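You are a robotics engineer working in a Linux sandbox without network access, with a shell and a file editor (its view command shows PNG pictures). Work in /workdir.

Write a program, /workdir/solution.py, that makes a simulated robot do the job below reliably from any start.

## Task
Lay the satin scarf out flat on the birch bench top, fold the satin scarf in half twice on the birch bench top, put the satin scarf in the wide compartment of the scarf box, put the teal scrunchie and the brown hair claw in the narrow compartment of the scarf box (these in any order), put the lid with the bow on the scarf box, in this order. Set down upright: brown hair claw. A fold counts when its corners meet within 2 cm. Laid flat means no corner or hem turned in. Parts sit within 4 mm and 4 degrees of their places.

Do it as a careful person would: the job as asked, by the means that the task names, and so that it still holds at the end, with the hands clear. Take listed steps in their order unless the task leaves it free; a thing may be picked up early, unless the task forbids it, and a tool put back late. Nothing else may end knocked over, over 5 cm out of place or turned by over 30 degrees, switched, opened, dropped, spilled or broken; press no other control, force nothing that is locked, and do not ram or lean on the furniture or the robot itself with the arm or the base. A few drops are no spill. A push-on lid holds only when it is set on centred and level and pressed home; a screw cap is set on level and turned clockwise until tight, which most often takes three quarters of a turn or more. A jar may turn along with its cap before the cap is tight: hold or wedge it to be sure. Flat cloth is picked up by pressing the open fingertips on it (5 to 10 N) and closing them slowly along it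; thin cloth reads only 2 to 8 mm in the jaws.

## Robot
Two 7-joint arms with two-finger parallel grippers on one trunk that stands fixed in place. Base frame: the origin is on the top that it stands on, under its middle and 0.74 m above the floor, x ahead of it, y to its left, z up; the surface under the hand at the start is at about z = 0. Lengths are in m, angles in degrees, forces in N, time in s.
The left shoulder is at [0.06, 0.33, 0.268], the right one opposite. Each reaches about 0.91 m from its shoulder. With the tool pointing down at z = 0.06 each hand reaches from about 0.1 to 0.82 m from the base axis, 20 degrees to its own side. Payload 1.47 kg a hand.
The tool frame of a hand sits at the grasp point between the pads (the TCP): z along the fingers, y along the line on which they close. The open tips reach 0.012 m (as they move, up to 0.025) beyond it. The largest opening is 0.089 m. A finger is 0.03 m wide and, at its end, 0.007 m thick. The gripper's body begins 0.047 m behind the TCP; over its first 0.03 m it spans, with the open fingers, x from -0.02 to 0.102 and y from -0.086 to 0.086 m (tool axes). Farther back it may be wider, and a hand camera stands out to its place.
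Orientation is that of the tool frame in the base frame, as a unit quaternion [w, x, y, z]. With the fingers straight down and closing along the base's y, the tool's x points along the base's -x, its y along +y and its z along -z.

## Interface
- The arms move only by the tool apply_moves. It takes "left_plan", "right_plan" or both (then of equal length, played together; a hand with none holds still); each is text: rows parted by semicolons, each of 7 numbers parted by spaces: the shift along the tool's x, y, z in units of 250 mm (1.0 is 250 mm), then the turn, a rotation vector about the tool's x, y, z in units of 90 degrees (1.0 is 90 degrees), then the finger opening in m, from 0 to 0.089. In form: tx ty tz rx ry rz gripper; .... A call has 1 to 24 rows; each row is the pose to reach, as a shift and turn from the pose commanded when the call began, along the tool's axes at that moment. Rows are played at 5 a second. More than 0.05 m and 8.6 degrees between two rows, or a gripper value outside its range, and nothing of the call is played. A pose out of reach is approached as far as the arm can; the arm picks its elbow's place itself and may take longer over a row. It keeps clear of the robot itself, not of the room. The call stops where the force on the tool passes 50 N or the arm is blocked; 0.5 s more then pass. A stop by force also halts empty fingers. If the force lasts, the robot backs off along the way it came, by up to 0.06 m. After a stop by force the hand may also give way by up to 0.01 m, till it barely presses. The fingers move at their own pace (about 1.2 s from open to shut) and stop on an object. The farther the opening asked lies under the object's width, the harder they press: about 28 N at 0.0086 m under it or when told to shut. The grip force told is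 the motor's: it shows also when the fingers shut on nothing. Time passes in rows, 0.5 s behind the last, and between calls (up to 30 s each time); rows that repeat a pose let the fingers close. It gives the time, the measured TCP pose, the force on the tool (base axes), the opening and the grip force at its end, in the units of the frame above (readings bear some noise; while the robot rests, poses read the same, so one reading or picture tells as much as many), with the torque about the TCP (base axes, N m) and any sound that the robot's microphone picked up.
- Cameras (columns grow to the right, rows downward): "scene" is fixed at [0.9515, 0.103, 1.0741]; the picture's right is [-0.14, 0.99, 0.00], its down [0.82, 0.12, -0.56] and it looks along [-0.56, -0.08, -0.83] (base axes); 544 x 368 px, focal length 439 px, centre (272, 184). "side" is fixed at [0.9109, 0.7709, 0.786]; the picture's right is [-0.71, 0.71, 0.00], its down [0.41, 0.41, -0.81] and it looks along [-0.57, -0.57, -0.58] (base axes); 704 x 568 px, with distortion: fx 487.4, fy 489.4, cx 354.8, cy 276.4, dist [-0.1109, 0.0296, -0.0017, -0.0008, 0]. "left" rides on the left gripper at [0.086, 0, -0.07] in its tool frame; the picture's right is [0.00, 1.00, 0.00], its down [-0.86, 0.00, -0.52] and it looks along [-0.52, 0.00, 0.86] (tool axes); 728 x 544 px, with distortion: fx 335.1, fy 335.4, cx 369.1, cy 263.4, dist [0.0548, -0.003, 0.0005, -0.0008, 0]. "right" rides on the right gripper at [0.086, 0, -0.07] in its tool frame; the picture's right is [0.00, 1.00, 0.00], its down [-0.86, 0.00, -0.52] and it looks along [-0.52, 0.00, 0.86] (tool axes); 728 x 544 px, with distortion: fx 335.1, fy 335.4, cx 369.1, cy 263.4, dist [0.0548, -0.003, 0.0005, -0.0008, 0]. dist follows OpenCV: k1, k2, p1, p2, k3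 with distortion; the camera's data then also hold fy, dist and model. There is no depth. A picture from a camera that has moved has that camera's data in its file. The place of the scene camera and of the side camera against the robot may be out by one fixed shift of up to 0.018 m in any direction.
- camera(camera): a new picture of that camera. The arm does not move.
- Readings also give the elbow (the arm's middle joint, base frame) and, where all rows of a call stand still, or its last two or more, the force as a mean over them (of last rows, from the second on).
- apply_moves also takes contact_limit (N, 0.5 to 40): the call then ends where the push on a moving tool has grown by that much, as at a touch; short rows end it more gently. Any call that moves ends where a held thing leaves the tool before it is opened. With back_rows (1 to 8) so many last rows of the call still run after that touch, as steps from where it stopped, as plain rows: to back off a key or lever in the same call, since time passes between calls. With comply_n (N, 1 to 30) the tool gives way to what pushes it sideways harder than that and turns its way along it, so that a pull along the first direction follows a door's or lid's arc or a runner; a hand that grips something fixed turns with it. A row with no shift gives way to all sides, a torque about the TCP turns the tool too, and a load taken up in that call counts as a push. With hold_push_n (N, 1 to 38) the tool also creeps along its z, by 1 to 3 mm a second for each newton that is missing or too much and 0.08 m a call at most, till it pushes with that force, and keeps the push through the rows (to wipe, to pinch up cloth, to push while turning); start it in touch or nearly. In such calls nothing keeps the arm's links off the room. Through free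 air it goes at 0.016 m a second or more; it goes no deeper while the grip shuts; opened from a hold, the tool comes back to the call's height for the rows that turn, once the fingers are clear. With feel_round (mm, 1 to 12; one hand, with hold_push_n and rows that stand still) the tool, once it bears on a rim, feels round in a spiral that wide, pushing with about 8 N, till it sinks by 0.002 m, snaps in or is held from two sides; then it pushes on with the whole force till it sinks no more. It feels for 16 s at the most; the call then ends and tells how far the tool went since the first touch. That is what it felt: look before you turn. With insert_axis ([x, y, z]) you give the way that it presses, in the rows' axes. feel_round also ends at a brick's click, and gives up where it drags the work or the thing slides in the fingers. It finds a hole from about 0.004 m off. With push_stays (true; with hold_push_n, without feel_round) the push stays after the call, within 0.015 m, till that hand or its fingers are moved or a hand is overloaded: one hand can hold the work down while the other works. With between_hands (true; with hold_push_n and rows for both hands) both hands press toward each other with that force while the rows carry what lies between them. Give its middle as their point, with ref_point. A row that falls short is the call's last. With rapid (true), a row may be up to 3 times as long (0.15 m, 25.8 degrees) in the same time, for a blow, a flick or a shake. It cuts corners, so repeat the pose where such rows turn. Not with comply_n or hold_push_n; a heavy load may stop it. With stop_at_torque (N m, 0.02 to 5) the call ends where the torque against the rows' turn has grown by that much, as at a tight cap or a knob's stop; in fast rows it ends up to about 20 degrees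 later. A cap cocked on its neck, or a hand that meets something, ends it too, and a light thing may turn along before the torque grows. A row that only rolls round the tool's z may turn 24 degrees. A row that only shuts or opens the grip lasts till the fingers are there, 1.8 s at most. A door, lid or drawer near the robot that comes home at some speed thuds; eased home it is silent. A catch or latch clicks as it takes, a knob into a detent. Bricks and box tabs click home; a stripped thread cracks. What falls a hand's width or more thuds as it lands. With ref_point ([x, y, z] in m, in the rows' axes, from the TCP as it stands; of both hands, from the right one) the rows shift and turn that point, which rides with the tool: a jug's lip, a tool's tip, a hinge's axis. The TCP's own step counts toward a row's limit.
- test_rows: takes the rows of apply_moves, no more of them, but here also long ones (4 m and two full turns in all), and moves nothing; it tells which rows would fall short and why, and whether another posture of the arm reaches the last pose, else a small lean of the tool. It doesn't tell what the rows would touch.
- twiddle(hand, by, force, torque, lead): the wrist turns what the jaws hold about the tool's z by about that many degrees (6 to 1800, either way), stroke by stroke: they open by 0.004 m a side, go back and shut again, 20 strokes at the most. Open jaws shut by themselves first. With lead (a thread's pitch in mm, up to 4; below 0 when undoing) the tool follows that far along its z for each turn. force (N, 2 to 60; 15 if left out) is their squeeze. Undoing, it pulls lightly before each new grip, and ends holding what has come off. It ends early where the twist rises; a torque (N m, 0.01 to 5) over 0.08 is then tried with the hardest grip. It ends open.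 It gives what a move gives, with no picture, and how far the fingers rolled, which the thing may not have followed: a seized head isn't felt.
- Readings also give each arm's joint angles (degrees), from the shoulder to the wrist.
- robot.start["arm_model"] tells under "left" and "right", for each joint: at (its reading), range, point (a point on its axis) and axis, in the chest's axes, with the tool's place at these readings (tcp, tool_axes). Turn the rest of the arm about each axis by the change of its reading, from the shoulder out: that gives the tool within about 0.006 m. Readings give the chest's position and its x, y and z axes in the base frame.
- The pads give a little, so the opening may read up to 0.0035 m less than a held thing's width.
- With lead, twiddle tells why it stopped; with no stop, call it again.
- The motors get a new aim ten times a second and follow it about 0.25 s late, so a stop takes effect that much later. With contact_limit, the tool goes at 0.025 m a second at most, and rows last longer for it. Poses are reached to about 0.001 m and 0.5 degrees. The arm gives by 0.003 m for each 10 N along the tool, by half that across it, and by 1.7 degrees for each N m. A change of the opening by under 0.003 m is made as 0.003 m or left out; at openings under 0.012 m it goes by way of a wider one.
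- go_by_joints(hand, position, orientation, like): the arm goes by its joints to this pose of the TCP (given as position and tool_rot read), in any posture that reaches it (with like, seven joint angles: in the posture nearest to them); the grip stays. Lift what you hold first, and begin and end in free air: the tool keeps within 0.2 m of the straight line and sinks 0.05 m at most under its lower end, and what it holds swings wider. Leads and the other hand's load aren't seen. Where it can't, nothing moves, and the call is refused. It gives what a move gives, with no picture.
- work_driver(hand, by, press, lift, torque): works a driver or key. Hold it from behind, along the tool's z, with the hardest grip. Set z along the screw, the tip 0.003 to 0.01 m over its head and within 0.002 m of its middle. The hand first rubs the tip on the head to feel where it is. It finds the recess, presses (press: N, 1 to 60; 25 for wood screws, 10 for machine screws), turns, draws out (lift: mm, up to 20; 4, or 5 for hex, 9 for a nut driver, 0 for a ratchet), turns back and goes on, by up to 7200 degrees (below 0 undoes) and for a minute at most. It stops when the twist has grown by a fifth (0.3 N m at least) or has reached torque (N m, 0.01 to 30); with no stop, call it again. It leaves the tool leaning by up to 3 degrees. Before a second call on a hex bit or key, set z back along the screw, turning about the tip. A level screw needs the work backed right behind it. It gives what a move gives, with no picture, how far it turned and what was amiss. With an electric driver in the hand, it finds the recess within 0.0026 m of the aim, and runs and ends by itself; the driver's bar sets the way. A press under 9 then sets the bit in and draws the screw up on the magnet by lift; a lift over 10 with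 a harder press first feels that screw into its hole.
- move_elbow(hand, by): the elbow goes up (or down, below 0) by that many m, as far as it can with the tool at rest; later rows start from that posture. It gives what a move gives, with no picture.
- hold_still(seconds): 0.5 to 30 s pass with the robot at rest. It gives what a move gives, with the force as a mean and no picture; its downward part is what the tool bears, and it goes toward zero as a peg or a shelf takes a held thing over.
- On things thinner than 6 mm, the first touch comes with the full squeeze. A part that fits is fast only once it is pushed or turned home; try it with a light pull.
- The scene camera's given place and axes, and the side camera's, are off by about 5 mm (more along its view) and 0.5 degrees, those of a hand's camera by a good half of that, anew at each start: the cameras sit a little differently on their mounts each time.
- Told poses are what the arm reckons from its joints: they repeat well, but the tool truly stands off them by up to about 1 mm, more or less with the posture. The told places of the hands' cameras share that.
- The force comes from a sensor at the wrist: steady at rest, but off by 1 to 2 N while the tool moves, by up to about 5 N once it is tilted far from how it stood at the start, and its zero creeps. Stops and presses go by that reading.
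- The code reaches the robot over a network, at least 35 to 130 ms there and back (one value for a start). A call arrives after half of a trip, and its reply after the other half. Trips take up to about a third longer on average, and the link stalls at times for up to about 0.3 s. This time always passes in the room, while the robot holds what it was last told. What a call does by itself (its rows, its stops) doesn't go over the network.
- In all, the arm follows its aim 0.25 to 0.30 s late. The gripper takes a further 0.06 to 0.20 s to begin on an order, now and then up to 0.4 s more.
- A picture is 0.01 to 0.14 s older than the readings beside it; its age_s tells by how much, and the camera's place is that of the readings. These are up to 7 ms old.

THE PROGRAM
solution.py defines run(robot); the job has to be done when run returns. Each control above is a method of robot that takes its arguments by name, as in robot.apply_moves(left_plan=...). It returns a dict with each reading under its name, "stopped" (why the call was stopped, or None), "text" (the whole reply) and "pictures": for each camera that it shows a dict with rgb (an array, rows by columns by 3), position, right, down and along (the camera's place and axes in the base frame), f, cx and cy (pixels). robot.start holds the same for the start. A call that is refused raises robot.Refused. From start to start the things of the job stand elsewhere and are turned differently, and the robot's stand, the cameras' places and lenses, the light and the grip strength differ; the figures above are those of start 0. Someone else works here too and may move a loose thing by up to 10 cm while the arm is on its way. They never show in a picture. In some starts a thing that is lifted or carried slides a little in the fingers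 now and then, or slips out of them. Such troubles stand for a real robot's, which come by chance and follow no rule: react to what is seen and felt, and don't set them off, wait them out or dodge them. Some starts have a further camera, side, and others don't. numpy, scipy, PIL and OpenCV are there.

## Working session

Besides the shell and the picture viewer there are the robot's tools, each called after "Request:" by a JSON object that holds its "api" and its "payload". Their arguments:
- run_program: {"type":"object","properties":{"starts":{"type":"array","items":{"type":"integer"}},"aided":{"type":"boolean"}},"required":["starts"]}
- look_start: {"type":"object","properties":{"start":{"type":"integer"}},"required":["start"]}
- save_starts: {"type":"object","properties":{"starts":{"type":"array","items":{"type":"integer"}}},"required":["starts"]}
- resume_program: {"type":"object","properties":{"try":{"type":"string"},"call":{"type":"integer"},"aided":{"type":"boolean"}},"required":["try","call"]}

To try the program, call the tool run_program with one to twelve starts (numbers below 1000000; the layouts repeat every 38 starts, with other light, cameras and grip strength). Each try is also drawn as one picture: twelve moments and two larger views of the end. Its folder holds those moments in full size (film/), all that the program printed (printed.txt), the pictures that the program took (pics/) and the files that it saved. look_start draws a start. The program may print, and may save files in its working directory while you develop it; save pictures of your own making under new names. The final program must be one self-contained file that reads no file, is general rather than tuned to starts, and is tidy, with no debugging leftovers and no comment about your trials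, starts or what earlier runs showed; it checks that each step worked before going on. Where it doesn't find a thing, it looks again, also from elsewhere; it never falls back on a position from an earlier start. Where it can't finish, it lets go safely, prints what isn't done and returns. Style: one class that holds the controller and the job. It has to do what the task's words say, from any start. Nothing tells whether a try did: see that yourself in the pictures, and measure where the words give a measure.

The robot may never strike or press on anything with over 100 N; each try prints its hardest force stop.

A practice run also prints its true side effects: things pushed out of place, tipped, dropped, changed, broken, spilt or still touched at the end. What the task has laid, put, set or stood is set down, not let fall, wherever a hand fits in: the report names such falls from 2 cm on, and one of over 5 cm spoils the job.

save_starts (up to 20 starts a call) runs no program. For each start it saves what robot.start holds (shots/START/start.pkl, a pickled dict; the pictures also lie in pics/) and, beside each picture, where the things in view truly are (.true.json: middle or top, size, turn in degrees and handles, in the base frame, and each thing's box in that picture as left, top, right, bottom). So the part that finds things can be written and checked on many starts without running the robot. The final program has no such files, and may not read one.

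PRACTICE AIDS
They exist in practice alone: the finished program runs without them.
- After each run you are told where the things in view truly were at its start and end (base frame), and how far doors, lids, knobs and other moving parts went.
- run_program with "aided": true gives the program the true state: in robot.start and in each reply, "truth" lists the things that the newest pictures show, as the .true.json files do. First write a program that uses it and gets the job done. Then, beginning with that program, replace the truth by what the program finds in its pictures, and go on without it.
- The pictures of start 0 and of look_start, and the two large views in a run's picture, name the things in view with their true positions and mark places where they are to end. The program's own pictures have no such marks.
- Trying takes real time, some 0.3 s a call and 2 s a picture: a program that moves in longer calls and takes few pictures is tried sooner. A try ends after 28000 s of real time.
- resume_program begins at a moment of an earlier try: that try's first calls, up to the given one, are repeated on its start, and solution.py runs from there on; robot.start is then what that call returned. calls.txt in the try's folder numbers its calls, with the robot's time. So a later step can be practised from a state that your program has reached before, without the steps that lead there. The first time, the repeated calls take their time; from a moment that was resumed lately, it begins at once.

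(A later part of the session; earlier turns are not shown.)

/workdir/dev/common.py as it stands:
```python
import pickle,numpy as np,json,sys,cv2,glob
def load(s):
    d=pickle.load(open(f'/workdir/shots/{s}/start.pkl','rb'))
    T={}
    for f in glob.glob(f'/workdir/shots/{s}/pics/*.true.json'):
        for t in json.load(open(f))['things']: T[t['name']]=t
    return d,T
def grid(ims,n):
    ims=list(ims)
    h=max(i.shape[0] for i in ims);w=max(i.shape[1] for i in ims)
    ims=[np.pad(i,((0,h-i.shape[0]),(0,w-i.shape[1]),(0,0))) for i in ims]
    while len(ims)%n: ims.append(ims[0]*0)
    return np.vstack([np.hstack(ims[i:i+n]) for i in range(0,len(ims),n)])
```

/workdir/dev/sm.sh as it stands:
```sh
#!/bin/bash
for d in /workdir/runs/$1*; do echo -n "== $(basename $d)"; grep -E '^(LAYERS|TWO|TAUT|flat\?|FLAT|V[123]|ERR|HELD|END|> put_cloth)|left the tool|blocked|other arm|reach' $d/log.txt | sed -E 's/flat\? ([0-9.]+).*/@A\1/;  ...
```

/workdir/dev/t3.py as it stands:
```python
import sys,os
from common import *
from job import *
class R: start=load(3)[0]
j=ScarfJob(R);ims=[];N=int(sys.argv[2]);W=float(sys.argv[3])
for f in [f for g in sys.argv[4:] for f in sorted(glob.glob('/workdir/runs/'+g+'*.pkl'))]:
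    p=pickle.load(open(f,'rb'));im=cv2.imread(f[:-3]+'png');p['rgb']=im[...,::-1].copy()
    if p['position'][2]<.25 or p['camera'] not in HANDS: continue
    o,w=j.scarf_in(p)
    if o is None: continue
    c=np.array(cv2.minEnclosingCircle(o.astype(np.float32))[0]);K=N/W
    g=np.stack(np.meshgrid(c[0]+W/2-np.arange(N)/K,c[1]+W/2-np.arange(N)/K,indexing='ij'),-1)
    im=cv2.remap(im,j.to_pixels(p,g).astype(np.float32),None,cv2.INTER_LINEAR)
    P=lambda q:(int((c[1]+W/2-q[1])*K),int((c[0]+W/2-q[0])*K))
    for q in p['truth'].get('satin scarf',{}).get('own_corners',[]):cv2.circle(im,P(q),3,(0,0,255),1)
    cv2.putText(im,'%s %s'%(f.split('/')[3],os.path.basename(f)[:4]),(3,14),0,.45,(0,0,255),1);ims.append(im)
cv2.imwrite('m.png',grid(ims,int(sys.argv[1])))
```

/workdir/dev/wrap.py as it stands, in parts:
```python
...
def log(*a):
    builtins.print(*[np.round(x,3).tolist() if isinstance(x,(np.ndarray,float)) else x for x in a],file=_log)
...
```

Request:
{"api": "run_program", "payload": {"starts": [41,48,56,57,65,66,70,73,53,47,49,44], "aided": true}}

```text
start 41: the program ran to its end; ended at 181 s after 66 calls; force stops 0; side effects: none; picture: runs/009_start41/film.png
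truly, at the start (base frame, m): satin scarf middle [0.363, -0.017, 0.021], its own corners [[0.391, -0.078, 0.0], [0.435, 0.042, 0.0], [0.256, 0.06, 0.001], [0.25, -0.114, 0.0]], 29% lying open; wide compartment of the scarf box top [0.46, 0.335, 0.004], turned 90.0 degrees; teal scrunchie middle [0.241, 0.27, 0.014], its own corners [[0.251, 0.296, 0.015], [0.213, 0.275, 0.013], [0.24, 0.241, 0.013], [0.269, 0.277, 0.014]], 71% lying open; narrow compartment of the scarf box top [0.603, 0.335, 0.004], turned 90.0 degrees; brown hair claw middle [0.18, 0.212, 0.019], turned -129.0 degrees; scarf box middle [0.497, 0.335, 0.021], turned 90.0 degrees; scarf box lid middle [0.477, -0.421, 0.021], turned -85.0 degrees; small dish middle [0.21, 0.241, 0.005], turned -137.0 degrees
truly, at the end (base frame, m): satin scarf middle [0.468, 0.34, 0.007], its own corners [[0.558, 0.257, 0.008], [0.557, 0.261, 0.004], [0.537, 0.25, 0.004], [0.544, 0.248, 0.007]], 27% lying open; birch bench top top [0.238, -0.03, 0.0], turned 90.0 degrees; wide compartment of the scarf box top [0.46, 0.335, 0.004], turned 90.0 degrees; teal scrunchie middle [0.241, 0.27, 0.014], its own corners [[0.251, 0.296, 0.015], [0.213, 0.275, 0.013], [0.24, 0.241, 0.013], [0.269, 0.277, 0.014]], 71% lying open; narrow compartment of the scarf box top [0.603, 0.335, 0.004], turned 90.0 degrees; brown hair claw middle [0.18, 0.212, 0.019], turned -129.0 degrees; scarf box middle [0.497, 0.335, 0.021], turned 90.0 degrees; scarf box lid middle [0.479, -0.601, 0.021], turned -90.0 degrees; red scrunchie middle [0.24, -0.464, 0.014], its own corners [[0.263, -0.48, 0.014], [0.26, -0.444, 0.013], [0.216, -0.447, 0.013], [0.217, -0.48, 0.014]], 71% lying open; pink hair claw middle [0.24, -0.546, 0.019],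 turned 90.0 degrees; order tray middle [0.195, -0.505, 0.006], turned 90.0 degrees; ribbon reel middle [0.15, -0.464, 0.015], turned 90.0 degrees; hair pin tin middle [0.15, -0.546, 0.014], turned 90.0 degrees; small dish middle [0.21, 0.241, 0.005], turned -137.0 degrees

start 48: the program ran to its end; ended at 293 s after 91 calls; force stops 0; side effects: none; picture: runs/009_start48/film.png
truly, at the start (base frame, m): satin scarf middle [0.338, -0.074, 0.018], its own corners [[0.413, -0.152, 0.0], [0.434, 0.006, 0.001], [0.229, -0.042, 0.0], [0.281, -0.208, 0.0]], 36% lying open; birch bench top top [0.238, -0.03, 0.0], turned 90.0 degrees; wide compartment of the scarf box top [0.454, 0.218, 0.004], turned 91.0 degrees; teal scrunchie middle [0.253, 0.177, 0.014], its own corners [[0.28, 0.173, 0.015], [0.252, 0.206, 0.013], [0.225, 0.172, 0.013], [0.266, 0.151, 0.014]], 70% lying open; narrow compartment of the scarf box top [0.597, 0.22, 0.004], turned 91.0 degrees; brown hair claw middle [0.183, 0.225, 0.019], turned 153.0 degrees; scarf box middle [0.491, 0.218, 0.021], turned 91.0 degrees; scarf box lid middle [0.478, -0.446, 0.021], turned -84.0 degrees; pink hair claw middle [0.24, -0.546, 0.019], turned 90.0 degrees; red scrunchie middle [0.24, -0.464, 0.014], its own corners [[0.263, -0.48, 0.014], [0.26, -0.444, 0.013], [0.216, -0.446, 0.013], [0.217, -0.48, 0.014]], 71% lying open; order tray middle [0.195, -0.505, 0.006], turned 90.0 degrees; small dish middle [0.218, 0.201, 0.005], turned 145.0 degrees; hair pin tin middle [0.15, -0.546, 0.014], turned 90.0 degrees; ribbon reel middle [0.15, -0.464, 0.015], turned 90.0 degrees
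truly, at the end (base frame, m): satin scarf middle [0.455, 0.215, 0.008], its own corners [[0.527, 0.287, 0.005], [0.54, 0.306, 0.004], [0.541, 0.308, 0.008], [0.52, 0.301, 0.004]], 26% lying open; birch bench top top [0.238, -0.03, 0.0], turned 90.0 degrees; wide compartment of the scarf box top [0.452, 0.218, 0.004], turned 91.0 degrees; teal scrunchie middle [0.253, 0.177, 0.014], its own corners [[0.28, 0.173, 0.015], [0.252, 0.206, 0.013], [0.225, 0.172, 0.013], [0.266, 0.151, 0.014]], 70% lying open; narrow compartment of the scarf box top [0.596, 0.22, 0.004], turned 91.0 degrees; brown hair claw middle [0.183, 0.225, 0.019], turned 153.0 degrees; scarf box middle [0.489, 0.218, 0.021], turned 91.0 degrees; scarf box lid middle [0.48, -0.6, 0.021], turned -90.0 degrees; red scrunchie middle [0.24, -0.464, 0.014], its own corners [[0.263, -0.48, 0.014], [0.26, -0.444, 0.013], [0.216, -0.446, 0.013], [0.217, -0.48, 0.014]], 71% lying open; pink hair claw middle [0.24, -0.546, 0.019], turned 90.0 degrees; order tray middle [0.195, -0.505, 0.006], turned 90.0 degrees; ribbon reel middle [0.15, -0.464, 0.015], turned 90.0 degrees; hair pin tin middle [0.15, -0.546, 0.014], turned 90.0 degrees; small dish middle [0.218, 0.201, 0.005], turned 145.0 degrees

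start 56: the program ran to its end; ended at 218 s after 76 calls; force stops 0; side effects: none; picture: runs/009_start56/film.png
truly, at the start (base frame, m): satin scarf middle [0.357, 0.028, 0.021], its own corners [[0.419, -0.055, 0.0], [0.436, 0.081, 0.0], [0.275, 0.072, 0.0], [0.185, -0.021, 0.004]], 27% lying open; birch bench top top [0.238, -0.03, 0.0], turned 90.0 degrees; wide compartment of the scarf box top [0.512, 0.232, 0.004], turned -94.0 degrees; teal scrunchie middle [0.209, 0.261, 0.014], its own corners [[0.186, 0.278, 0.015], [0.195, 0.235, 0.013], [0.235, 0.252, 0.013], [0.209, 0.29, 0.014]], 72% lying open; narrow compartment of the scarf box top [0.369, 0.241, 0.004], turned -94.0 degrees; brown hair claw middle [0.246, 0.186, 0.019], turned -56.0 degrees; scarf box middle [0.475, 0.234, 0.021], turned -94.0 degrees; scarf box lid middle [0.47, -0.458, 0.021], turned -158.0 degrees; red scrunchie middle [0.24, -0.464, 0.014], its own corners [[0.263, -0.48, 0.014], [0.26, -0.444, 0.013], [0.216, -0.447, 0.013], [0.217, -0.48, 0.014]], 71% lying open; pink hair claw middle [0.24, -0.546, 0.019], turned 90.0 degrees; order tray middle [0.195, -0.505, 0.006], turned 90.0 degrees; ribbon reel middle [0.15, -0.464, 0.015], turned 90.0 degrees; hair pin tin middle [0.15, -0.546, 0.014], turned 90.0 degrees
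truly, at the end (base frame, m): satin scarf middle [0.517, 0.236, 0.01], its own corners [[0.619, 0.287, 0.022], [0.597, 0.321, 0.004], [0.598, 0.31, 0.014], [0.601, 0.31, 0.004]], 27% lying open; birch bench top top [0.238, -0.03, 0.0], turned 90.0 degrees; wide compartment of the scarf box top [0.512, 0.232, 0.004], turned -94.0 degrees; teal scrunchie middle [0.209, 0.261, 0.014], its own corners [[0.186, 0.278, 0.015], [0.195, 0.235, 0.013], [0.235, 0.252, 0.013], [0.209, 0.29, 0.014]], 72% lying open; narrow compartment of the scarf box top [0.369, 0.241, 0.004], turned -94.0 degrees; brown hair claw middle [0.246, 0.186, 0.019], turned -56.0 degrees; scarf box middle [0.475, 0.234, 0.021], turned -94.0 degrees; scarf box lid middle [0.479, -0.6, 0.021], turned -90.0 degrees; red scrunchie middle [0.24, -0.464, 0.014], its own corners [[0.263, -0.48, 0.014], [0.26, -0.444, 0.013], [0.216, -0.447, 0.013], [0.217, -0.48, 0.014]], 71% lying open; pink hair claw middle [0.24, -0.546, 0.019], turned 90.0 degrees; order tray middle [0.195, -0.505, 0.006], turned 90.0 degrees; ribbon reel middle [0.15, -0.464, 0.015], turned 90.0 degrees; hair pin tin middle [0.15, -0.546, 0.014], turned 90.0 degrees; small dish middle [0.227, 0.223, 0.005], turned -64.0 degrees
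truly, parts that move: teal postal box right front ear turns from 90 (shut) to 0 (open) degrees: -0 at the start, -0 to -0 on the way, -0 at the end; teal postal box right side turns from 90 (shut) to 0 (open) degrees: 0 at the start, 0 to 0 on the way, 0 at the end

start 57: the program ran to its end; ended at 178 s after 56 calls; force stops 0; side effects: none; picture: runs/009_start57/film.png
truly, at the start (base frame, m): satin scarf middle [0.321, -0.002, 0.017], its own corners [[0.407, -0.091, 0.002], [0.422, 0.046, 0.0], [0.202, 0.047, 0.0], [0.212, -0.162, 0.0]], 44% lying open; birch bench top top [0.238, -0.03, 0.0], turned 90.0 degrees; wide compartment of the scarf box top [0.525, 0.305, 0.004], turned -178.0 degrees; teal scrunchie middle [0.203, 0.325, 0.014], its own corners [[0.184, 0.346, 0.015], [0.186, 0.302, 0.013], [0.228, 0.312, 0.013], [0.208, 0.354, 0.014]], 73% lying open; narrow compartment of the scarf box top [0.521, 0.448, 0.004], turned -178.0 degrees; brown hair claw middle [0.228, 0.245, 0.019], turned -65.0 degrees; scarf box middle [0.524, 0.342, 0.021], turned -178.0 degrees; scarf box lid middle [0.482, -0.437, 0.021], turned -169.0 degrees; small dish middle [0.215, 0.285, 0.005], turned -73.0 degrees
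truly, at the end (base frame, m): satin scarf middle [0.412, -0.039, 0.006], its own corners [[0.435, -0.148, 0.0], [0.42, -0.164, 0.0], [0.499, -0.125, 0.0], [0.486, -0.137, 0.003]], 29% lying open; birch bench top top [0.238, -0.03, 0.0], turned 90.0 degrees; wide compartment of the scarf box top [0.525, 0.305, 0.004], turned -178.0 degrees; teal scrunchie middle [0.203, 0.325, 0.014], its own corners [[0.184, 0.346, 0.015], [0.186, 0.302, 0.013], [0.228, 0.312, 0.013], [0.208, 0.354, 0.014]], 73% lying open; narrow compartment of the scarf box top [0.521, 0.448, 0.004], turned -178.0 degrees; brown hair claw middle [0.228, 0.245, 0.019], turned -65.0 degrees; scarf box middle [0.524, 0.342, 0.021], turned -178.0 degrees; scarf box lid middle [0.478, -0.502, 0.021], turned -137.0 degrees; small dish middle [0.215, 0.285, 0.005], turned -73.0 degrees

start 65: the program ran to its end; ended at 243 s after 73 calls; force stops 0; side effects: none; picture: runs/009_start65/film.png
truly, at the start (base frame, m): satin scarf middle [0.367, -0.107, 0.017], its own corners [[0.437, -0.137, 0.0], [0.477, -0.033, 0.0], [0.238, -0.069, 0.0], [0.257, -0.214, 0.0]], 40% lying open; birch bench top top [0.238, -0.03, 0.0], turned 90.0 degrees; wide compartment of the scarf box top [0.435, 0.28, 0.004], turned 98.0 degrees; teal scrunchie middle [0.198, 0.23, 0.014], its own corners [[0.201, 0.202, 0.015], [0.226, 0.238, 0.013], [0.186, 0.255, 0.013], [0.177, 0.21, 0.014]], 72% lying open; narrow compartment of the scarf box top [0.577, 0.299, 0.004], turned 98.0 degrees; brown hair claw middle [0.226, 0.309, 0.019], turned 78.0 degrees; scarf box middle [0.472, 0.285, 0.021], turned 98.0 degrees; scarf box lid middle [0.476, -0.423, 0.021], turned -16.0 degrees; small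 dish middle [0.212, 0.27, 0.005], turned 70.0 degrees
truly, at the end (base frame, m): satin scarf middle [0.435, 0.284, 0.008], its own corners [[0.531, 0.192, 0.007], [0.541, 0.225, 0.005], [0.535, 0.245, 0.004], [0.514, 0.207, 0.006]], 28% lying open; birch bench top top [0.238, -0.03, 0.0], turned 90.0 degrees; wide compartment of the scarf box top [0.434, 0.28, 0.004], turned 98.0 degrees; teal scrunchie middle [0.198, 0.23, 0.014], its own corners [[0.201, 0.202, 0.015], [0.226, 0.238, 0.013], [0.186, 0.255, 0.013], [0.177, 0.21, 0.014]], 72% lying open; narrow compartment of the scarf box top [0.576, 0.299, 0.004], turned 98.0 degrees; brown hair claw middle [0.226, 0.309, 0.019], turned 78.0 degrees; scarf box middle [0.471, 0.285, 0.021], turned 98.0 degrees; scarf box lid middle [0.48, -0.601, 0.021], turned -90.0 degrees; red scrunchie middle [0.24, -0.464, 0.014], its own corners [[0.263, -0.48, 0.014], [0.26, -0.444, 0.013], [0.216, -0.447, 0.013], [0.217, -0.48, 0.014]], 71% lying open; pink hair claw middle [0.24, -0.546, 0.019], turned 90.0 degrees; order tray middle [0.195, -0.505, 0.006], turned 90.0 degrees; ribbon reel middle [0.15, -0.464, 0.015], turned 90.0 degrees; hair pin tin middle [0.15, -0.546, 0.014], turned 90.0 degrees; small dish middle [0.212, 0.27, 0.005], turned 70.0 degrees

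start 66: the program ran to its end; ended at 225 s after 54 calls; force stops 0; side effects: none; picture: runs/009_start66/film.png
truly, at the start (base frame, m): satin scarf middle [0.391, 0.024, 0.02], its own corners [[0.419, -0.066, 0.0], [0.495, 0.056, 0.001], [0.32, 0.15, 0.003], [0.21, -0.007, 0.0]], 31% lying open; birch bench top top [0.238, -0.03, 0.0], turned 90.0 degrees; wide compartment of the scarf box top [0.443, 0.262, 0.004], turned 82.0 degrees; teal scrunchie middle [0.239, 0.146, 0.014], its own corners [[0.262, 0.13, 0.015], [0.25, 0.172, 0.013], [0.211, 0.153, 0.013], [0.24, 0.117, 0.014]], 73% lying open; narrow compartment of the scarf box top [0.585, 0.242, 0.004], turned 82.0 degrees; brown hair claw middle [0.196, 0.218, 0.019], turned 129.0 degrees; scarf box middle [0.48, 0.257, 0.021], turned 82.0 degrees; scarf box lid middle [0.469, -0.451, 0.021], turned -175.0 degrees; small dish middle [0.217, 0.182, 0.005], turned 121.0 degrees
truly, at the end (base frame, m): satin scarf middle [0.446, 0.262, 0.01], its own corners [[0.535, 0.344, 0.008], [0.534, 0.333, 0.004], [0.542, 0.322, 0.006], [0.547, 0.325, 0.007]], 26% lying open; birch bench top top [0.238, -0.03, 0.0], turned 90.0 degrees; wide compartment of the scarf box top [0.443, 0.262, 0.004], turned 82.0 degrees; teal scrunchie middle [0.239, 0.146, 0.014], its own corners [[0.262, 0.13, 0.015], [0.25, 0.172, 0.013], [0.211, 0.153, 0.013], [0.24, 0.117, 0.014]], 73% lying open; narrow compartment of the scarf box top [0.585, 0.242, 0.004], turned 82.0 degrees; brown hair claw middle [0.196, 0.218, 0.019], turned 129.0 degrees; scarf box middle [0.479, 0.257, 0.021], turned 82.0 degrees; scarf box lid middle [0.48, -0.601, 0.021], turned -90.0 degrees; red scrunchie middle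 [0.24, -0.464, 0.014], its own corners [[0.263, -0.48, 0.014], [0.26, -0.444, 0.013], [0.216, -0.447, 0.013], [0.217, -0.48, 0.014]], 71% lying open; pink hair claw middle [0.24, -0.546, 0.019], turned 90.0 degrees; order tray middle [0.195, -0.505, 0.006], turned 90.0 degrees; ribbon reel middle [0.15, -0.464, 0.015], turned 90.0 degrees; hair pin tin middle [0.15, -0.546, 0.014], turned 90.0 degrees; small dish middle [0.217, 0.182, 0.005], turned 121.0 degrees
truly, parts that move: teal postal box right front ear turns from 90 (shut) to 0 (open) degrees: -0 at the start, -0 to -0 on the way, -0 at the end; teal postal box right side turns from 90 (shut) to 0 (open) degrees: 0 at the start, 0 to 0 on the way, 0 at the end; teal postal box right back ear turns from 90 (shut) to 0 (open) degrees: 0 at the start, 0 to 0 on the way, 0 at the end

start 70: the program ran to its end; ended at 194 s after 63 calls; force stops 0; side effects: none; picture: runs/009_start70/film.png
truly, at the start (base frame, m): satin scarf middle [0.397, 0.012, 0.021], its own corners [[0.437, -0.054, 0.0], [0.471, 0.065, 0.0], [0.323, 0.058, 0.0], [0.255, -0.093, 0.0]], 30% lying open; birch bench top top [0.238, -0.03, 0.0], turned 90.0 degrees; wide compartment of the scarf box top [0.451, 0.233, 0.004], turned 91.0 degrees; teal scrunchie middle [0.236, 0.232, 0.014], its own corners [[0.236, 0.204, 0.015], [0.264, 0.238, 0.013], [0.227, 0.259, 0.013], [0.213, 0.215, 0.014]], 72% lying open; narrow compartment of the scarf box top [0.595, 0.235, 0.004], turned 91.0 degrees; brown hair claw middle [0.272, 0.308, 0.019], turned 72.0 degrees; scarf box middle [0.488, 0.234, 0.021], turned 91.0 degrees; scarf box lid middle [0.48, -0.419, 0.021], turned -30.0 degrees; small dish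 middle [0.254, 0.27, 0.005], turned 64.0 degrees
truly, at the end (base frame, m): satin scarf middle [0.449, 0.227, 0.008], its own corners [[0.525, 0.135, 0.005], [0.533, 0.157, 0.004], [0.52, 0.137, 0.004], [0.533, 0.137, 0.007]], 26% lying open; birch bench top top [0.238, -0.03, 0.0], turned 90.0 degrees; wide compartment of the scarf box top [0.451, 0.233, 0.004], turned 91.0 degrees; teal scrunchie middle [0.236, 0.232, 0.014], its own corners [[0.236, 0.204, 0.015], [0.264, 0.238, 0.013], [0.227, 0.259, 0.013], [0.213, 0.215, 0.014]], 72% lying open; narrow compartment of the scarf box top [0.595, 0.235, 0.004], turned 91.0 degrees; brown hair claw middle [0.272, 0.308, 0.019], turned 72.0 degrees; scarf box middle [0.488, 0.234, 0.021], turned 91.0 degrees; scarf box lid middle [0.481, -0.599, 0.021], turned -90.0 degrees; red scrunchie middle [0.24, -0.464, 0.014], its own corners [[0.263, -0.48, 0.014], [0.26, -0.444, 0.013], [0.216, -0.446, 0.013], [0.217, -0.48, 0.014]], 71% lying open; pink hair claw middle [0.24, -0.546, 0.019], turned 90.0 degrees; order tray middle [0.195, -0.505, 0.006], turned 90.0 degrees; ribbon reel middle [0.15, -0.464, 0.015], turned 90.0 degrees; hair pin tin middle [0.15, -0.546, 0.014], turned 90.0 degrees; small dish middle [0.254, 0.27, 0.005], turned 64.0 degrees

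start 73: the program ran to its end; ended at 177 s after 61 calls; force stops 0; side effects: none; picture: runs/009_start73/film.png
truly, at the start (base frame, m): satin scarf middle [0.375, -0.026, 0.018], its own corners [[0.445, -0.121, 0.0], [0.43, 0.035, 0.0], [0.278, 0.025, 0.0], [0.301, -0.148, 0.0]], 38% lying open; birch bench top top [0.238, -0.03, 0.0], turned 90.0 degrees; wide compartment of the scarf box top [0.448, 0.266, 0.004], turned 96.0 degrees; teal scrunchie middle [0.227, 0.164, 0.014], its own corners [[0.244, 0.142, 0.015], [0.247, 0.186, 0.013], [0.204, 0.18, 0.013], [0.219, 0.136, 0.014]], 73% lying open; narrow compartment of the scarf box top [0.591, 0.282, 0.004], turned 96.0 degrees; brown hair claw middle [0.212, 0.247, 0.019], turned 109.0 degrees; scarf box middle [0.485, 0.27, 0.021], turned 96.0 degrees; scarf box lid middle [0.483, -0.401, 0.021], turned 0.0 degrees; small dish middle [0.22, 0.206, 0.005], turned 101.0 degrees
truly, at the end (base frame, m): satin scarf middle [0.448, 0.265, 0.008], its own corners [[0.549, 0.198, 0.007], [0.55, 0.206, 0.006], [0.55, 0.203, 0.006], [0.527, 0.183, 0.005]], 26% lying open; birch bench top top [0.238, -0.03, 0.0], turned 90.0 degrees; wide compartment of the scarf box top [0.447, 0.266, 0.004], turned 96.0 degrees; teal scrunchie middle [0.227, 0.164, 0.014], its own corners [[0.244, 0.142, 0.015], [0.247, 0.186, 0.013], [0.204, 0.18, 0.013], [0.219, 0.136, 0.014]], 73% lying open; narrow compartment of the scarf box top [0.59, 0.282, 0.004], turned 96.0 degrees; brown hair claw middle [0.212, 0.247, 0.019], turned 109.0 degrees; scarf box middle [0.484, 0.27, 0.021], turned 96.0 degrees; scarf box lid middle [0.48, -0.598, 0.021], turned -90.0 degrees; red scrunchie middle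 [0.24, -0.464, 0.014], its own corners [[0.263, -0.48, 0.014], [0.26, -0.444, 0.013], [0.216, -0.447, 0.013], [0.217, -0.48, 0.014]], 71% lying open; pink hair claw middle [0.24, -0.546, 0.019], turned 90.0 degrees; order tray middle [0.195, -0.505, 0.006], turned 90.0 degrees; ribbon reel middle [0.15, -0.464, 0.015], turned 90.0 degrees; hair pin tin middle [0.15, -0.546, 0.014], turned 90.0 degrees; small dish middle [0.22, 0.206, 0.005], turned 101.0 degrees

start 53: the program ran to its end; ended at 366 s after 113 calls; force stops 2, the hardest at 56 N; side effects: none; picture: runs/009_start53/film.png
truly, at the start (base frame, m): satin scarf middle [0.432, -0.074, 0.019], its own corners [[0.488, -0.088, 0.0], [0.487, 0.016, 0.001], [0.311, -0.068, 0.0], [0.426, -0.213, 0.0]], 36% lying open; birch bench top top [0.238, -0.03, 0.0], turned 90.0 degrees; wide compartment of the scarf box top [0.446, 0.242, 0.004], turned 91.0 degrees; teal scrunchie middle [0.236, 0.225, 0.014], its own corners [[0.225, 0.251, 0.015], [0.211, 0.209, 0.013], [0.254, 0.203, 0.013], [0.251, 0.249, 0.014]], 73% lying open; narrow compartment of the scarf box top [0.59, 0.244, 0.004], turned 91.0 degrees; brown hair claw middle [0.229, 0.141, 0.019], turned -87.0 degrees; scarf box middle [0.483, 0.243, 0.021], turned 91.0 degrees; scarf box lid middle [0.469, -0.389, 0.021], turned 85.0 degrees; small dish middle [0.232, 0.183, 0.005], turned -95.0 degrees
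truly, at the end (base frame, m): satin scarf middle [0.407, -0.079, 0.022], its own corners [[0.343, -0.109, 0.01], [0.579, 0.065, 0.004], [0.393, -0.071, 0.002], [0.396, -0.184, 0.0]], 42% lying open; birch bench top top [0.238, -0.03, 0.0], turned 90.0 degrees; wide compartment of the scarf box top [0.52, -0.054, 0.004], turned 114.0 degrees; teal scrunchie middle [0.236, 0.225, 0.014], its own corners [[0.225, 0.251, 0.015], [0.211, 0.209, 0.013], [0.254, 0.203, 0.013], [0.251, 0.249, 0.014]], 73% lying open; narrow compartment of the scarf box top [0.652, 0.004, 0.004], turned 114.0 degrees; brown hair claw middle [0.229, 0.141, 0.019], turned -87.0 degrees; scarf box middle [0.554, -0.039, 0.021], turned 114.0 degrees; scarf box lid middle [0.481, -0.6, 0.021], turned 90.0 degrees; small dish middle [0.232, 0.183, 0.005], turned -95.0 degrees
crash

start 47: the program ran to its end; ended at 218 s after 67 calls; force stops 0; side effects: none; picture: runs/009_start47/film.png
truly, at the start (base frame, m): satin scarf middle [0.381, -0.076, 0.019], its own corners [[0.419, -0.138, 0.0], [0.445, 0.002, 0.0], [0.285, 0.046, 0.004], [0.313, -0.185, 0.0]], 30% lying open; birch bench top top [0.238, -0.03, 0.0], turned 90.0 degrees; wide compartment of the scarf box top [0.443, 0.296, 0.004], turned 80.0 degrees; teal scrunchie middle [0.222, 0.204, 0.014], its own corners [[0.225, 0.176, 0.015], [0.25, 0.212, 0.013], [0.21, 0.23, 0.013], [0.201, 0.185, 0.014]], 71% lying open; narrow compartment of the scarf box top [0.585, 0.271, 0.004], turned 80.0 degrees; brown hair claw middle [0.251, 0.283, 0.019], turned 78.0 degrees; scarf box middle [0.48, 0.29, 0.021], turned 80.0 degrees; scarf box lid middle [0.488, -0.351, 0.021], turned 13.0 degrees; small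 dish middle [0.236, 0.244, 0.005], turned 70.0 degrees
truly, at the end (base frame, m): satin scarf middle [0.434, 0.298, 0.009], its own corners [[0.519, 0.218, 0.004], [0.507, 0.205, 0.004], [0.481, 0.185, 0.004], [0.524, 0.226, 0.008]], 28% lying open; birch bench top top [0.238, -0.03, 0.0], turned 90.0 degrees; wide compartment of the scarf box top [0.443, 0.296, 0.004], turned 80.0 degrees; teal scrunchie middle [0.222, 0.204, 0.014], its own corners [[0.225, 0.176, 0.015], [0.25, 0.212, 0.013], [0.21, 0.23, 0.013], [0.201, 0.185, 0.014]], 71% lying open; narrow compartment of the scarf box top [0.584, 0.271, 0.004], turned 80.0 degrees; brown hair claw middle [0.251, 0.283, 0.019], turned 78.0 degrees; scarf box middle [0.479, 0.29, 0.021], turned 80.0 degrees; scarf box lid middle [0.48, -0.6, 0.021], turned 89.0 degrees; red scrunchie middle [0.24, -0.464, 0.014], its own corners [[0.263, -0.48, 0.014], [0.26, -0.444, 0.013], [0.216, -0.446, 0.013], [0.217, -0.48, 0.014]], 71% lying open; pink hair claw middle [0.24, -0.546, 0.019], turned 90.0 degrees; order tray middle [0.195, -0.505, 0.006], turned 90.0 degrees; ribbon reel middle [0.15, -0.464, 0.015], turned 90.0 degrees; hair pin tin middle [0.15, -0.546, 0.014], turned 90.0 degrees; small dish middle [0.236, 0.244, 0.005], turned 70.0 degrees

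start 49: the program ran to its end; ended at 142 s after 42 calls; force stops 0; side effects: none; picture: runs/009_start49/film.png
truly, at the start (base frame, m): satin scarf middle [0.315, -0.034, 0.018], its own corners [[0.351, -0.116, 0.0], [0.41, 0.004, 0.0], [0.243, 0.04, 0.0], [0.183, -0.134, 0.0]], 32% lying open; birch bench top top [0.238, -0.03, 0.0], turned 90.0 degrees; wide compartment of the scarf box top [0.533, 0.393, 0.004], turned 6.0 degrees; teal scrunchie middle [0.275, 0.151, 0.014], its own corners [[0.287, 0.125, 0.015], [0.299, 0.167, 0.013], [0.256, 0.171, 0.013], [0.261, 0.125, 0.014]], 71% lying open; narrow compartment of the scarf box top [0.548, 0.25, 0.004], turned 6.0 degrees; brown hair claw middle [0.278, 0.235, 0.019], turned 96.0 degrees; scarf box middle [0.537, 0.356, 0.021], turned 6.0 degrees; scarf box lid middle [0.49, -0.434, 0.021], turned -12.0 degrees; small dish middle [0.276, 0.193, 0.005], turned 88.0 degrees
truly, at the end (base frame, m): satin scarf middle [0.395, -0.05, 0.006], its own corners [[0.568, -0.135, 0.0], [0.555, 0.047, 0.0], [0.213, -0.012, 0.001], [0.225, -0.123, 0.002]], 43% lying open; birch bench top top [0.238, -0.03, 0.0], turned 90.0 degrees; wide compartment of the scarf box top [0.533, 0.393, 0.004], turned 6.0 degrees; teal scrunchie middle [0.265, 0.164, 0.014], its own corners [[0.273, 0.137, 0.015], [0.291, 0.177, 0.013], [0.248, 0.187, 0.013], [0.247, 0.141, 0.014]], 72% lying open; narrow compartment of the scarf box top [0.548, 0.25, 0.004], turned 6.0 degrees; brown hair claw middle [0.271, 0.244, 0.019], turned 94.0 degrees; scarf box middle [0.537, 0.356, 0.021], turned 6.0 degrees; scarf box lid middle [0.479, -0.601, 0.021], turned -90.0 degrees; small dish middle [0.268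, 0.202, 0.005], turned 86.0 degrees

start 44: the program ran to its end; ended at 208 s after 47 calls; force stops 0; side effects: scarf is still touched; picture: runs/009_start44/film.png
truly, at the start (base frame, m): satin scarf middle [0.382, -0.043, 0.02], its own corners [[0.418, -0.114, 0.0], [0.442, 0.025, 0.0], [0.327, 0.11, 0.004], [0.228, -0.104, 0.0]], 32% lying open; birch bench top top [0.238, -0.03, 0.0], turned 90.0 degrees; wide compartment of the scarf box top [0.451, 0.248, 0.004], turned 94.0 degrees; teal scrunchie middle [0.216, 0.157, 0.014], its own corners [[0.22, 0.129, 0.015], [0.244, 0.166, 0.013], [0.203, 0.182, 0.013], [0.196, 0.136, 0.014]], 72% lying open; narrow compartment of the scarf box top [0.594, 0.257, 0.004], turned 94.0 degrees; brown hair claw middle [0.241, 0.237, 0.019], turned 81.0 degrees; scarf box middle [0.488, 0.251, 0.021], turned 94.0 degrees; scarf box lid middle [0.474, -0.387, 0.021], turned -174.0 degrees; small dish middle [0.229, 0.197, 0.005], turned 73.0 degrees
truly, at the end (base frame, m): satin scarf middle [0.408, -0.118, 0.004], its own corners [[0.504, -0.252, 0.0], [0.24, -0.103, 0.0], [0.246, -0.114, 0.012], [0.486, -0.265, 0.0]], 42% lying open; birch bench top top [0.238, -0.03, 0.0], turned 90.0 degrees; wide compartment of the scarf box top [0.451, 0.248, 0.004], turned 94.0 degrees; teal scrunchie middle [0.216, 0.157, 0.014], its own corners [[0.22, 0.129, 0.015], [0.244, 0.166, 0.013], [0.203, 0.182, 0.013], [0.196, 0.136, 0.014]], 72% lying open; narrow compartment of the scarf box top [0.594, 0.257, 0.004], turned 94.0 degrees; brown hair claw middle [0.241, 0.237, 0.019], turned 81.0 degrees; scarf box middle [0.488, 0.251, 0.021], turned 94.0 degrees; scarf box lid middle [0.48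, -0.599, 0.021], turned -90.0 degrees; red scrunchie middle [0.24, -0.464, 0.014], its own corners [[0.263, -0.48, 0.014], [0.26, -0.444, 0.013], [0.216, -0.446, 0.013], [0.217, -0.48, 0.014]], 71% lying open; small dish middle [0.229, 0.197, 0.005], turned 73.0 degrees; ribbon reel middle [0.15, -0.464, 0.015], turned 90.0 degrees; order tray middle [0.195, -0.505, 0.006], turned 90.0 degrees; pink hair claw middle [0.24, -0.546, 0.019], turned 90.0 degrees; hair pin tin middle [0.15, -0.546, 0.014], turned 90.0 degrees
crash
```

```bash
cd /workdir/dev; ./sm.sh 009; tail -qn1 ../runs/009*/log.txt | tr '\n' ' '; grep -A12 CRASH ../runs/009_start44/log.txt | tail -4; python3 - <<'E'
import glob,os
fs=[]
for s in(41,48,56,65,66,70,73,47):
    L=open(f'/workdir/runs/009_start{s}/log.txt').read().split('\n');last=None
    for l in L:
        if l.startswith('  pic'):last=int(l.split()[1])
        if l.startswith(('ERR2','ERR3')):fs.append(f'009_start{s}/p{last:03d}')
os.system('python3 t3.py 6 230 .28 '+' '.join(fs))
E
```

```text
== 009_start41
 A.282 0 87 (5.2,3,.051) (2.0,0,.061) HELD 2.4/9 3.2/8 TAUT .236 
 A.71 180 -16 (.5,1,.009) (.0,2,.005) HELD 1.9/4 1.6/28 
 A.993 FLAT t= 89.0 
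 V2 (.04,.026,7) HELD 1.9/3 1.9/6 ERR1 [.35,.003,.346,.008,.348,.349] sides [.169,.351,.175,.358] .502 HELD 2.4/5 3.2/8 LAYERS .001 ERR2 [.005,.025,.024,.006,.028,.007] sides [.176,.177,.171,.185] .262 
 V3 2 1.992 HELD 2.9/13 3.2/11 ERR3 [.006,.023,.008,.017,.022,.019] END t=181 wall=948 
== 009_start44
 A.321 180 27 (.0,2,.001) (2.7,3,.003) HELD 1.5/7 3.0/6 TAUT .168 
 A.765 0 3 (.0,0,.004) (.4,1,.005) HELD 1.9/6 1.9/27 
 A.986 FLAT t= 116.5 
 V2 (.056,.026,22) HELD 1.5/28 1.9/5 ERR1 [.346,.011,.344,.022,.347,.342] sides [.167,.345,.171,.353] .499 END t=151 wall=1116 
== 009_start47
 A.3 180 5 (.0,2,.004) (5.2,3,.061) HELD 2.0/6 2.3/6 TAUT .172 
 A.591 180 81 (.1,1,.004) (3.6,2,.006) HELD 2.3/5 2.0/4 
 A.977 FLAT t= 125.0 
 V2 (.056,.026,7) HELD 2.0/6 2.0/14 ERR1 [.353,.009,.345,.006,.348,.35] sides [.167,.347,.173,.356] .494 HELD 2.7/3 2.3/5 LAYERS .018 ERR2 [.004,.043,.045,.001,.046,.004] sides [.178,.18,.173,.166] .269 
 V3 1 .109 HELD 2.7/6 ERR3 [.018,.033,.06,.01,.05,.027] END t=218 wall=1048 
== 009_start48
 A.358 0 84 (4.9,3,.103) (1.2,0,.041) REACH HELD 2.3/9 3.6/11 TAUT .252 
 A.864 180 -18 (.5,1,.003) (.0,2,.003) HELD 2.3/4 2.3/4 
 A.941 180 88 (.6,0,.002) (1.9,1,.007) HELD 2.0/27 1.6/28 
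 A.958 0 -4 (2.5,2,.008) (.6,3,.009) HELD 2.0/5 2.0/5 
 A.985 FLAT t= 207.0 
 V2 (.04,.026,14) HELD 1.6/28 2.0/6 ERR1 [.345,.008,.345,.014,.344,.346] sides [.17,.353,.168,.34] .486 HELD 2.3/8 2.3/6 LAYERS -.001 ERR2 [.031,.011,.029,.028,.037,.028] sides [.171,.187,.167,.178] .267 
 V3 1 .215 HELD 12.1/27 ERR3 [.023,.005,.022,.016,.025,.021] END t=293 wall=1251 
== 009_start49
 A.325 180 -91 (2.1,3,.007) (1.5,0,.059) HELD 2.0/6 2.9/28 TAUT .236 
 A.918 180 97 (.0,2,.009) (1.9,3,.008) HELD 2.0/4 1.5/28 
 A.985 FLAT t= 11.7 
 V2 (.056,.026,14) HELD 2.0/4 2.0/4 REACH PUT #38 ERR1 [.182,.347,.112,.343,.376,.371] sides [.34,.123,.343,.179] .427 END t=141 wall=569 
== 009_start53
 A.359 0 35 (1.1,3,.003) (9.8,1,.063) HELD 2.0/25 2.3/25 TAUT .276 
 A.451 180 -53 (5.3,2,.054) (.9,3,.004) HELD 3.3/7 2.0/25 TAUT .225 
 A.752 0 -4 (1.1,0,.007) (1.6,1,.073) HELD 1.3/6 2.3/8 LOSTr TAUT .229 PUT #36 
 A.235 -45 -38 (3.9,3,.008) HELD 32.0/14 
 A.244 -45 3 (1.2,0,.059) HELD 2.6/25 
 A.419 180 -74 (7.6,1,.003) (4.8,3,.064) HELD 3.6/10 2.0/2 
 A.439 180 -1 (3.6,1,.031) (1.8,3,.008) HELD 2.0/25 2.0/25 PUT #78 
 A.43 -45 47 (3.3,3,.008) HELD 3.3/5 
 A.421 180 -78 (5.7,1,.095) (4.7,3,.042) HELD 2.0/3 2.3/4 
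 A.478 45 -26 (1.0,1,.002) HELD 2.0/7 
 A.424 END t=366 wall=1742 
== 009_start56
 A.274 180 -85 (5.4,3,.003) (.3,0,.042) HELD 3.3/8 2.4/6 TAUT .203 
 A.686 0 -37 (.1,1,.001) (5.7,2,.048) HELD 2.1/5 2.1/29 
 A.953 180 -78 (.3,0,.003) (.7,1,.004) HELD 2.1/6 2.1/6 
 A.972 FLAT t= 138.3 
 V2 (.04,.026,22) HELD 1.5/28 2.1/6 ERR1 [.347,.017,.35,.031,.361,.336] sides [.177,.345,.163,.348] .496 HELD 2.4/11 2.1/11 LAYERS .002 ERR2 [.046,.026,.025,.031,.043,.015] sides [.178,.177,.178,.153] .253 
 V3 1 .189 HELD 2.4/5 ERR3 [.044,.015,.01,.034,.032,.012] END t=218 wall=1072 
== 009_start57LOSTr 
 A.439 180 -5 (4.0,2,.061) (1.3,3,.002) HELD 3.2/8 2.0/28 TAUT .2 
 A.72 180 -93 (1.4,3,.002) (.0,0,.001) HELD 2.0/6 1.6/28 
 A.978 FLAT t= 11.9 
 V2 (.056,.026,7) HELD 2.0/28 2.0/5 ERR1 [.347,.008,.35,.004,.35,.348] sides [.171,.348,.174,.358] .501 HELD 11.6/24 2.3/28 LAYERS .003 ERR2 [.022,.088,.018,.052,.068,.071] sides [.172,.163,.202,.157] .28 END t=178 wall=811 
== 009_start65
 A.407 180 94 (3.9,1,.003) (3.1,2,.05) HELD 2.9/7 2.4/12 TAUT .227 
 A.626 0 -60 (6.7,3,.135) (3.5,1,.045) HELD 1.5/27 2.0/4 
 A.697 180 -17 (.4,2,.007) (.0,3,.005) HELD 2.4/3 2.0/6 
 A1.0 FLAT t= 137.2 
 V2 (.056,.026,14) HELD 2.0/3 2.0/5 ERR1 [.014,.35,.037,.354,.363,.34] sides [.188,.352,.174,.352] .524 HELD 2.4/28 2.4/10 LAYERS .014 ERR2 [.03,.03,.047,.029,.054,.04] sides [.181,.181,.182,.19] .291 
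 V3 2 1.954 HELD 2.9/4 3.3/5 ERR3 [.035,.021,.043,.023,.053,.032] END t=243 wall=1240 
== 009_start66
 A.303 180 37 (.2,2,.001) (2.2,3,.001) HELD 2.0/28 2.0/4 TAUT .274 
 A.968 FLAT t= 75.3 
 V2 (.056,.026,22) HELD 1.5/28 1.5/28 ERR1 [.349,.018,.344,.018,.336,.357] sides [.158,.352,.171,.348] .494 HELD 72.0/9 68.7/9 LOSTr LAYERS -.006 ERR2 [.055,.047,.006,.018,.017,.053] sides [.17,.177,.174,.178] .258 
 V3 1 .186 HELD 2.0/29 ERR3 [.012,.014,.006,.022,.023,.016] END t=225 wall=1202 
== 009_start70
 A.288 180 15 (4.7,2,.06) (3.9,3,.006) HELD 3.2/5 3.2/4 TAUT .146 
 A.759 0 4 (.0,0,.002) (.2,1,.002) HELD 1.9/4 1.9/10 
 A.978 FLAT t= 105.9 
 V2 (.04,.026,7) HELD 1.9/6 1.9/3 ERR1 [.348,.006,.35,.011,.348,.351] sides [.173,.348,.172,.357] .492 HELD 3.2/5 1.9/4 LAYERS -.005 ERR2 [.014,.014,.022,.004,.019,.018] sides [.177,.177,.17,.179] .253 
 V3 1 .2 HELD 2.9/3 ERR3 [.023,.024,.013,.008,.005,.02] END t=194 wall=940 
== 009_start73
 A.374 180 -78 (8.7,2,.102) (1.5,0,.039) HELD 2.8/2 3.6/7 TAUT .22 
 A.71 0 -24 (.0,1,.006) (4.8,2,.054) HELD 2.0/22 2.0/22 TAUT .246 
 A.972 FLAT t= 84.7 
 V2 (.04,.026,14) HELD 2.0/8 2.0/6 ERR1 [.012,.348,.015,.346,.359,.335] sides [.159,.351,.171,.348] .473 HELD 4.0/7 2.0/22 LAYERS -.001 ERR2 [.011,.007,.027,.028,.018,.027] sides [.179,.168,.177,.169] .252 
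 V3 2 1.97 HELD 2.8/22 2.8/5 ERR3 [.008,.003,.03,.027,.005,.033] END t=177 wall=957 
END t=181 wall=948 END t=151 wall=1116 END t=218 wall=1048 END t=293 wall=1251 END t=141 wall=569 END t=366 wall=1742 END t=218 wall=1072 END t=178 wall=811 END t=243 wall=1240 END t=225 wall=1202 END t=194 wall=940 END t=177 wall=957   File "solution.py", line 699, in pinch
    r=super().pinch(poses,*a,**k);log('HELD',*['%.1f/%.0f'%(s.gap(h)*1e3,s.state[h+'_finger_force']) for h in poses]);return r
  File "solution.py", line 470, in pinch
    if not self.play(rows, {hand: openings for hand in empty}, hold_push_n=push):
```

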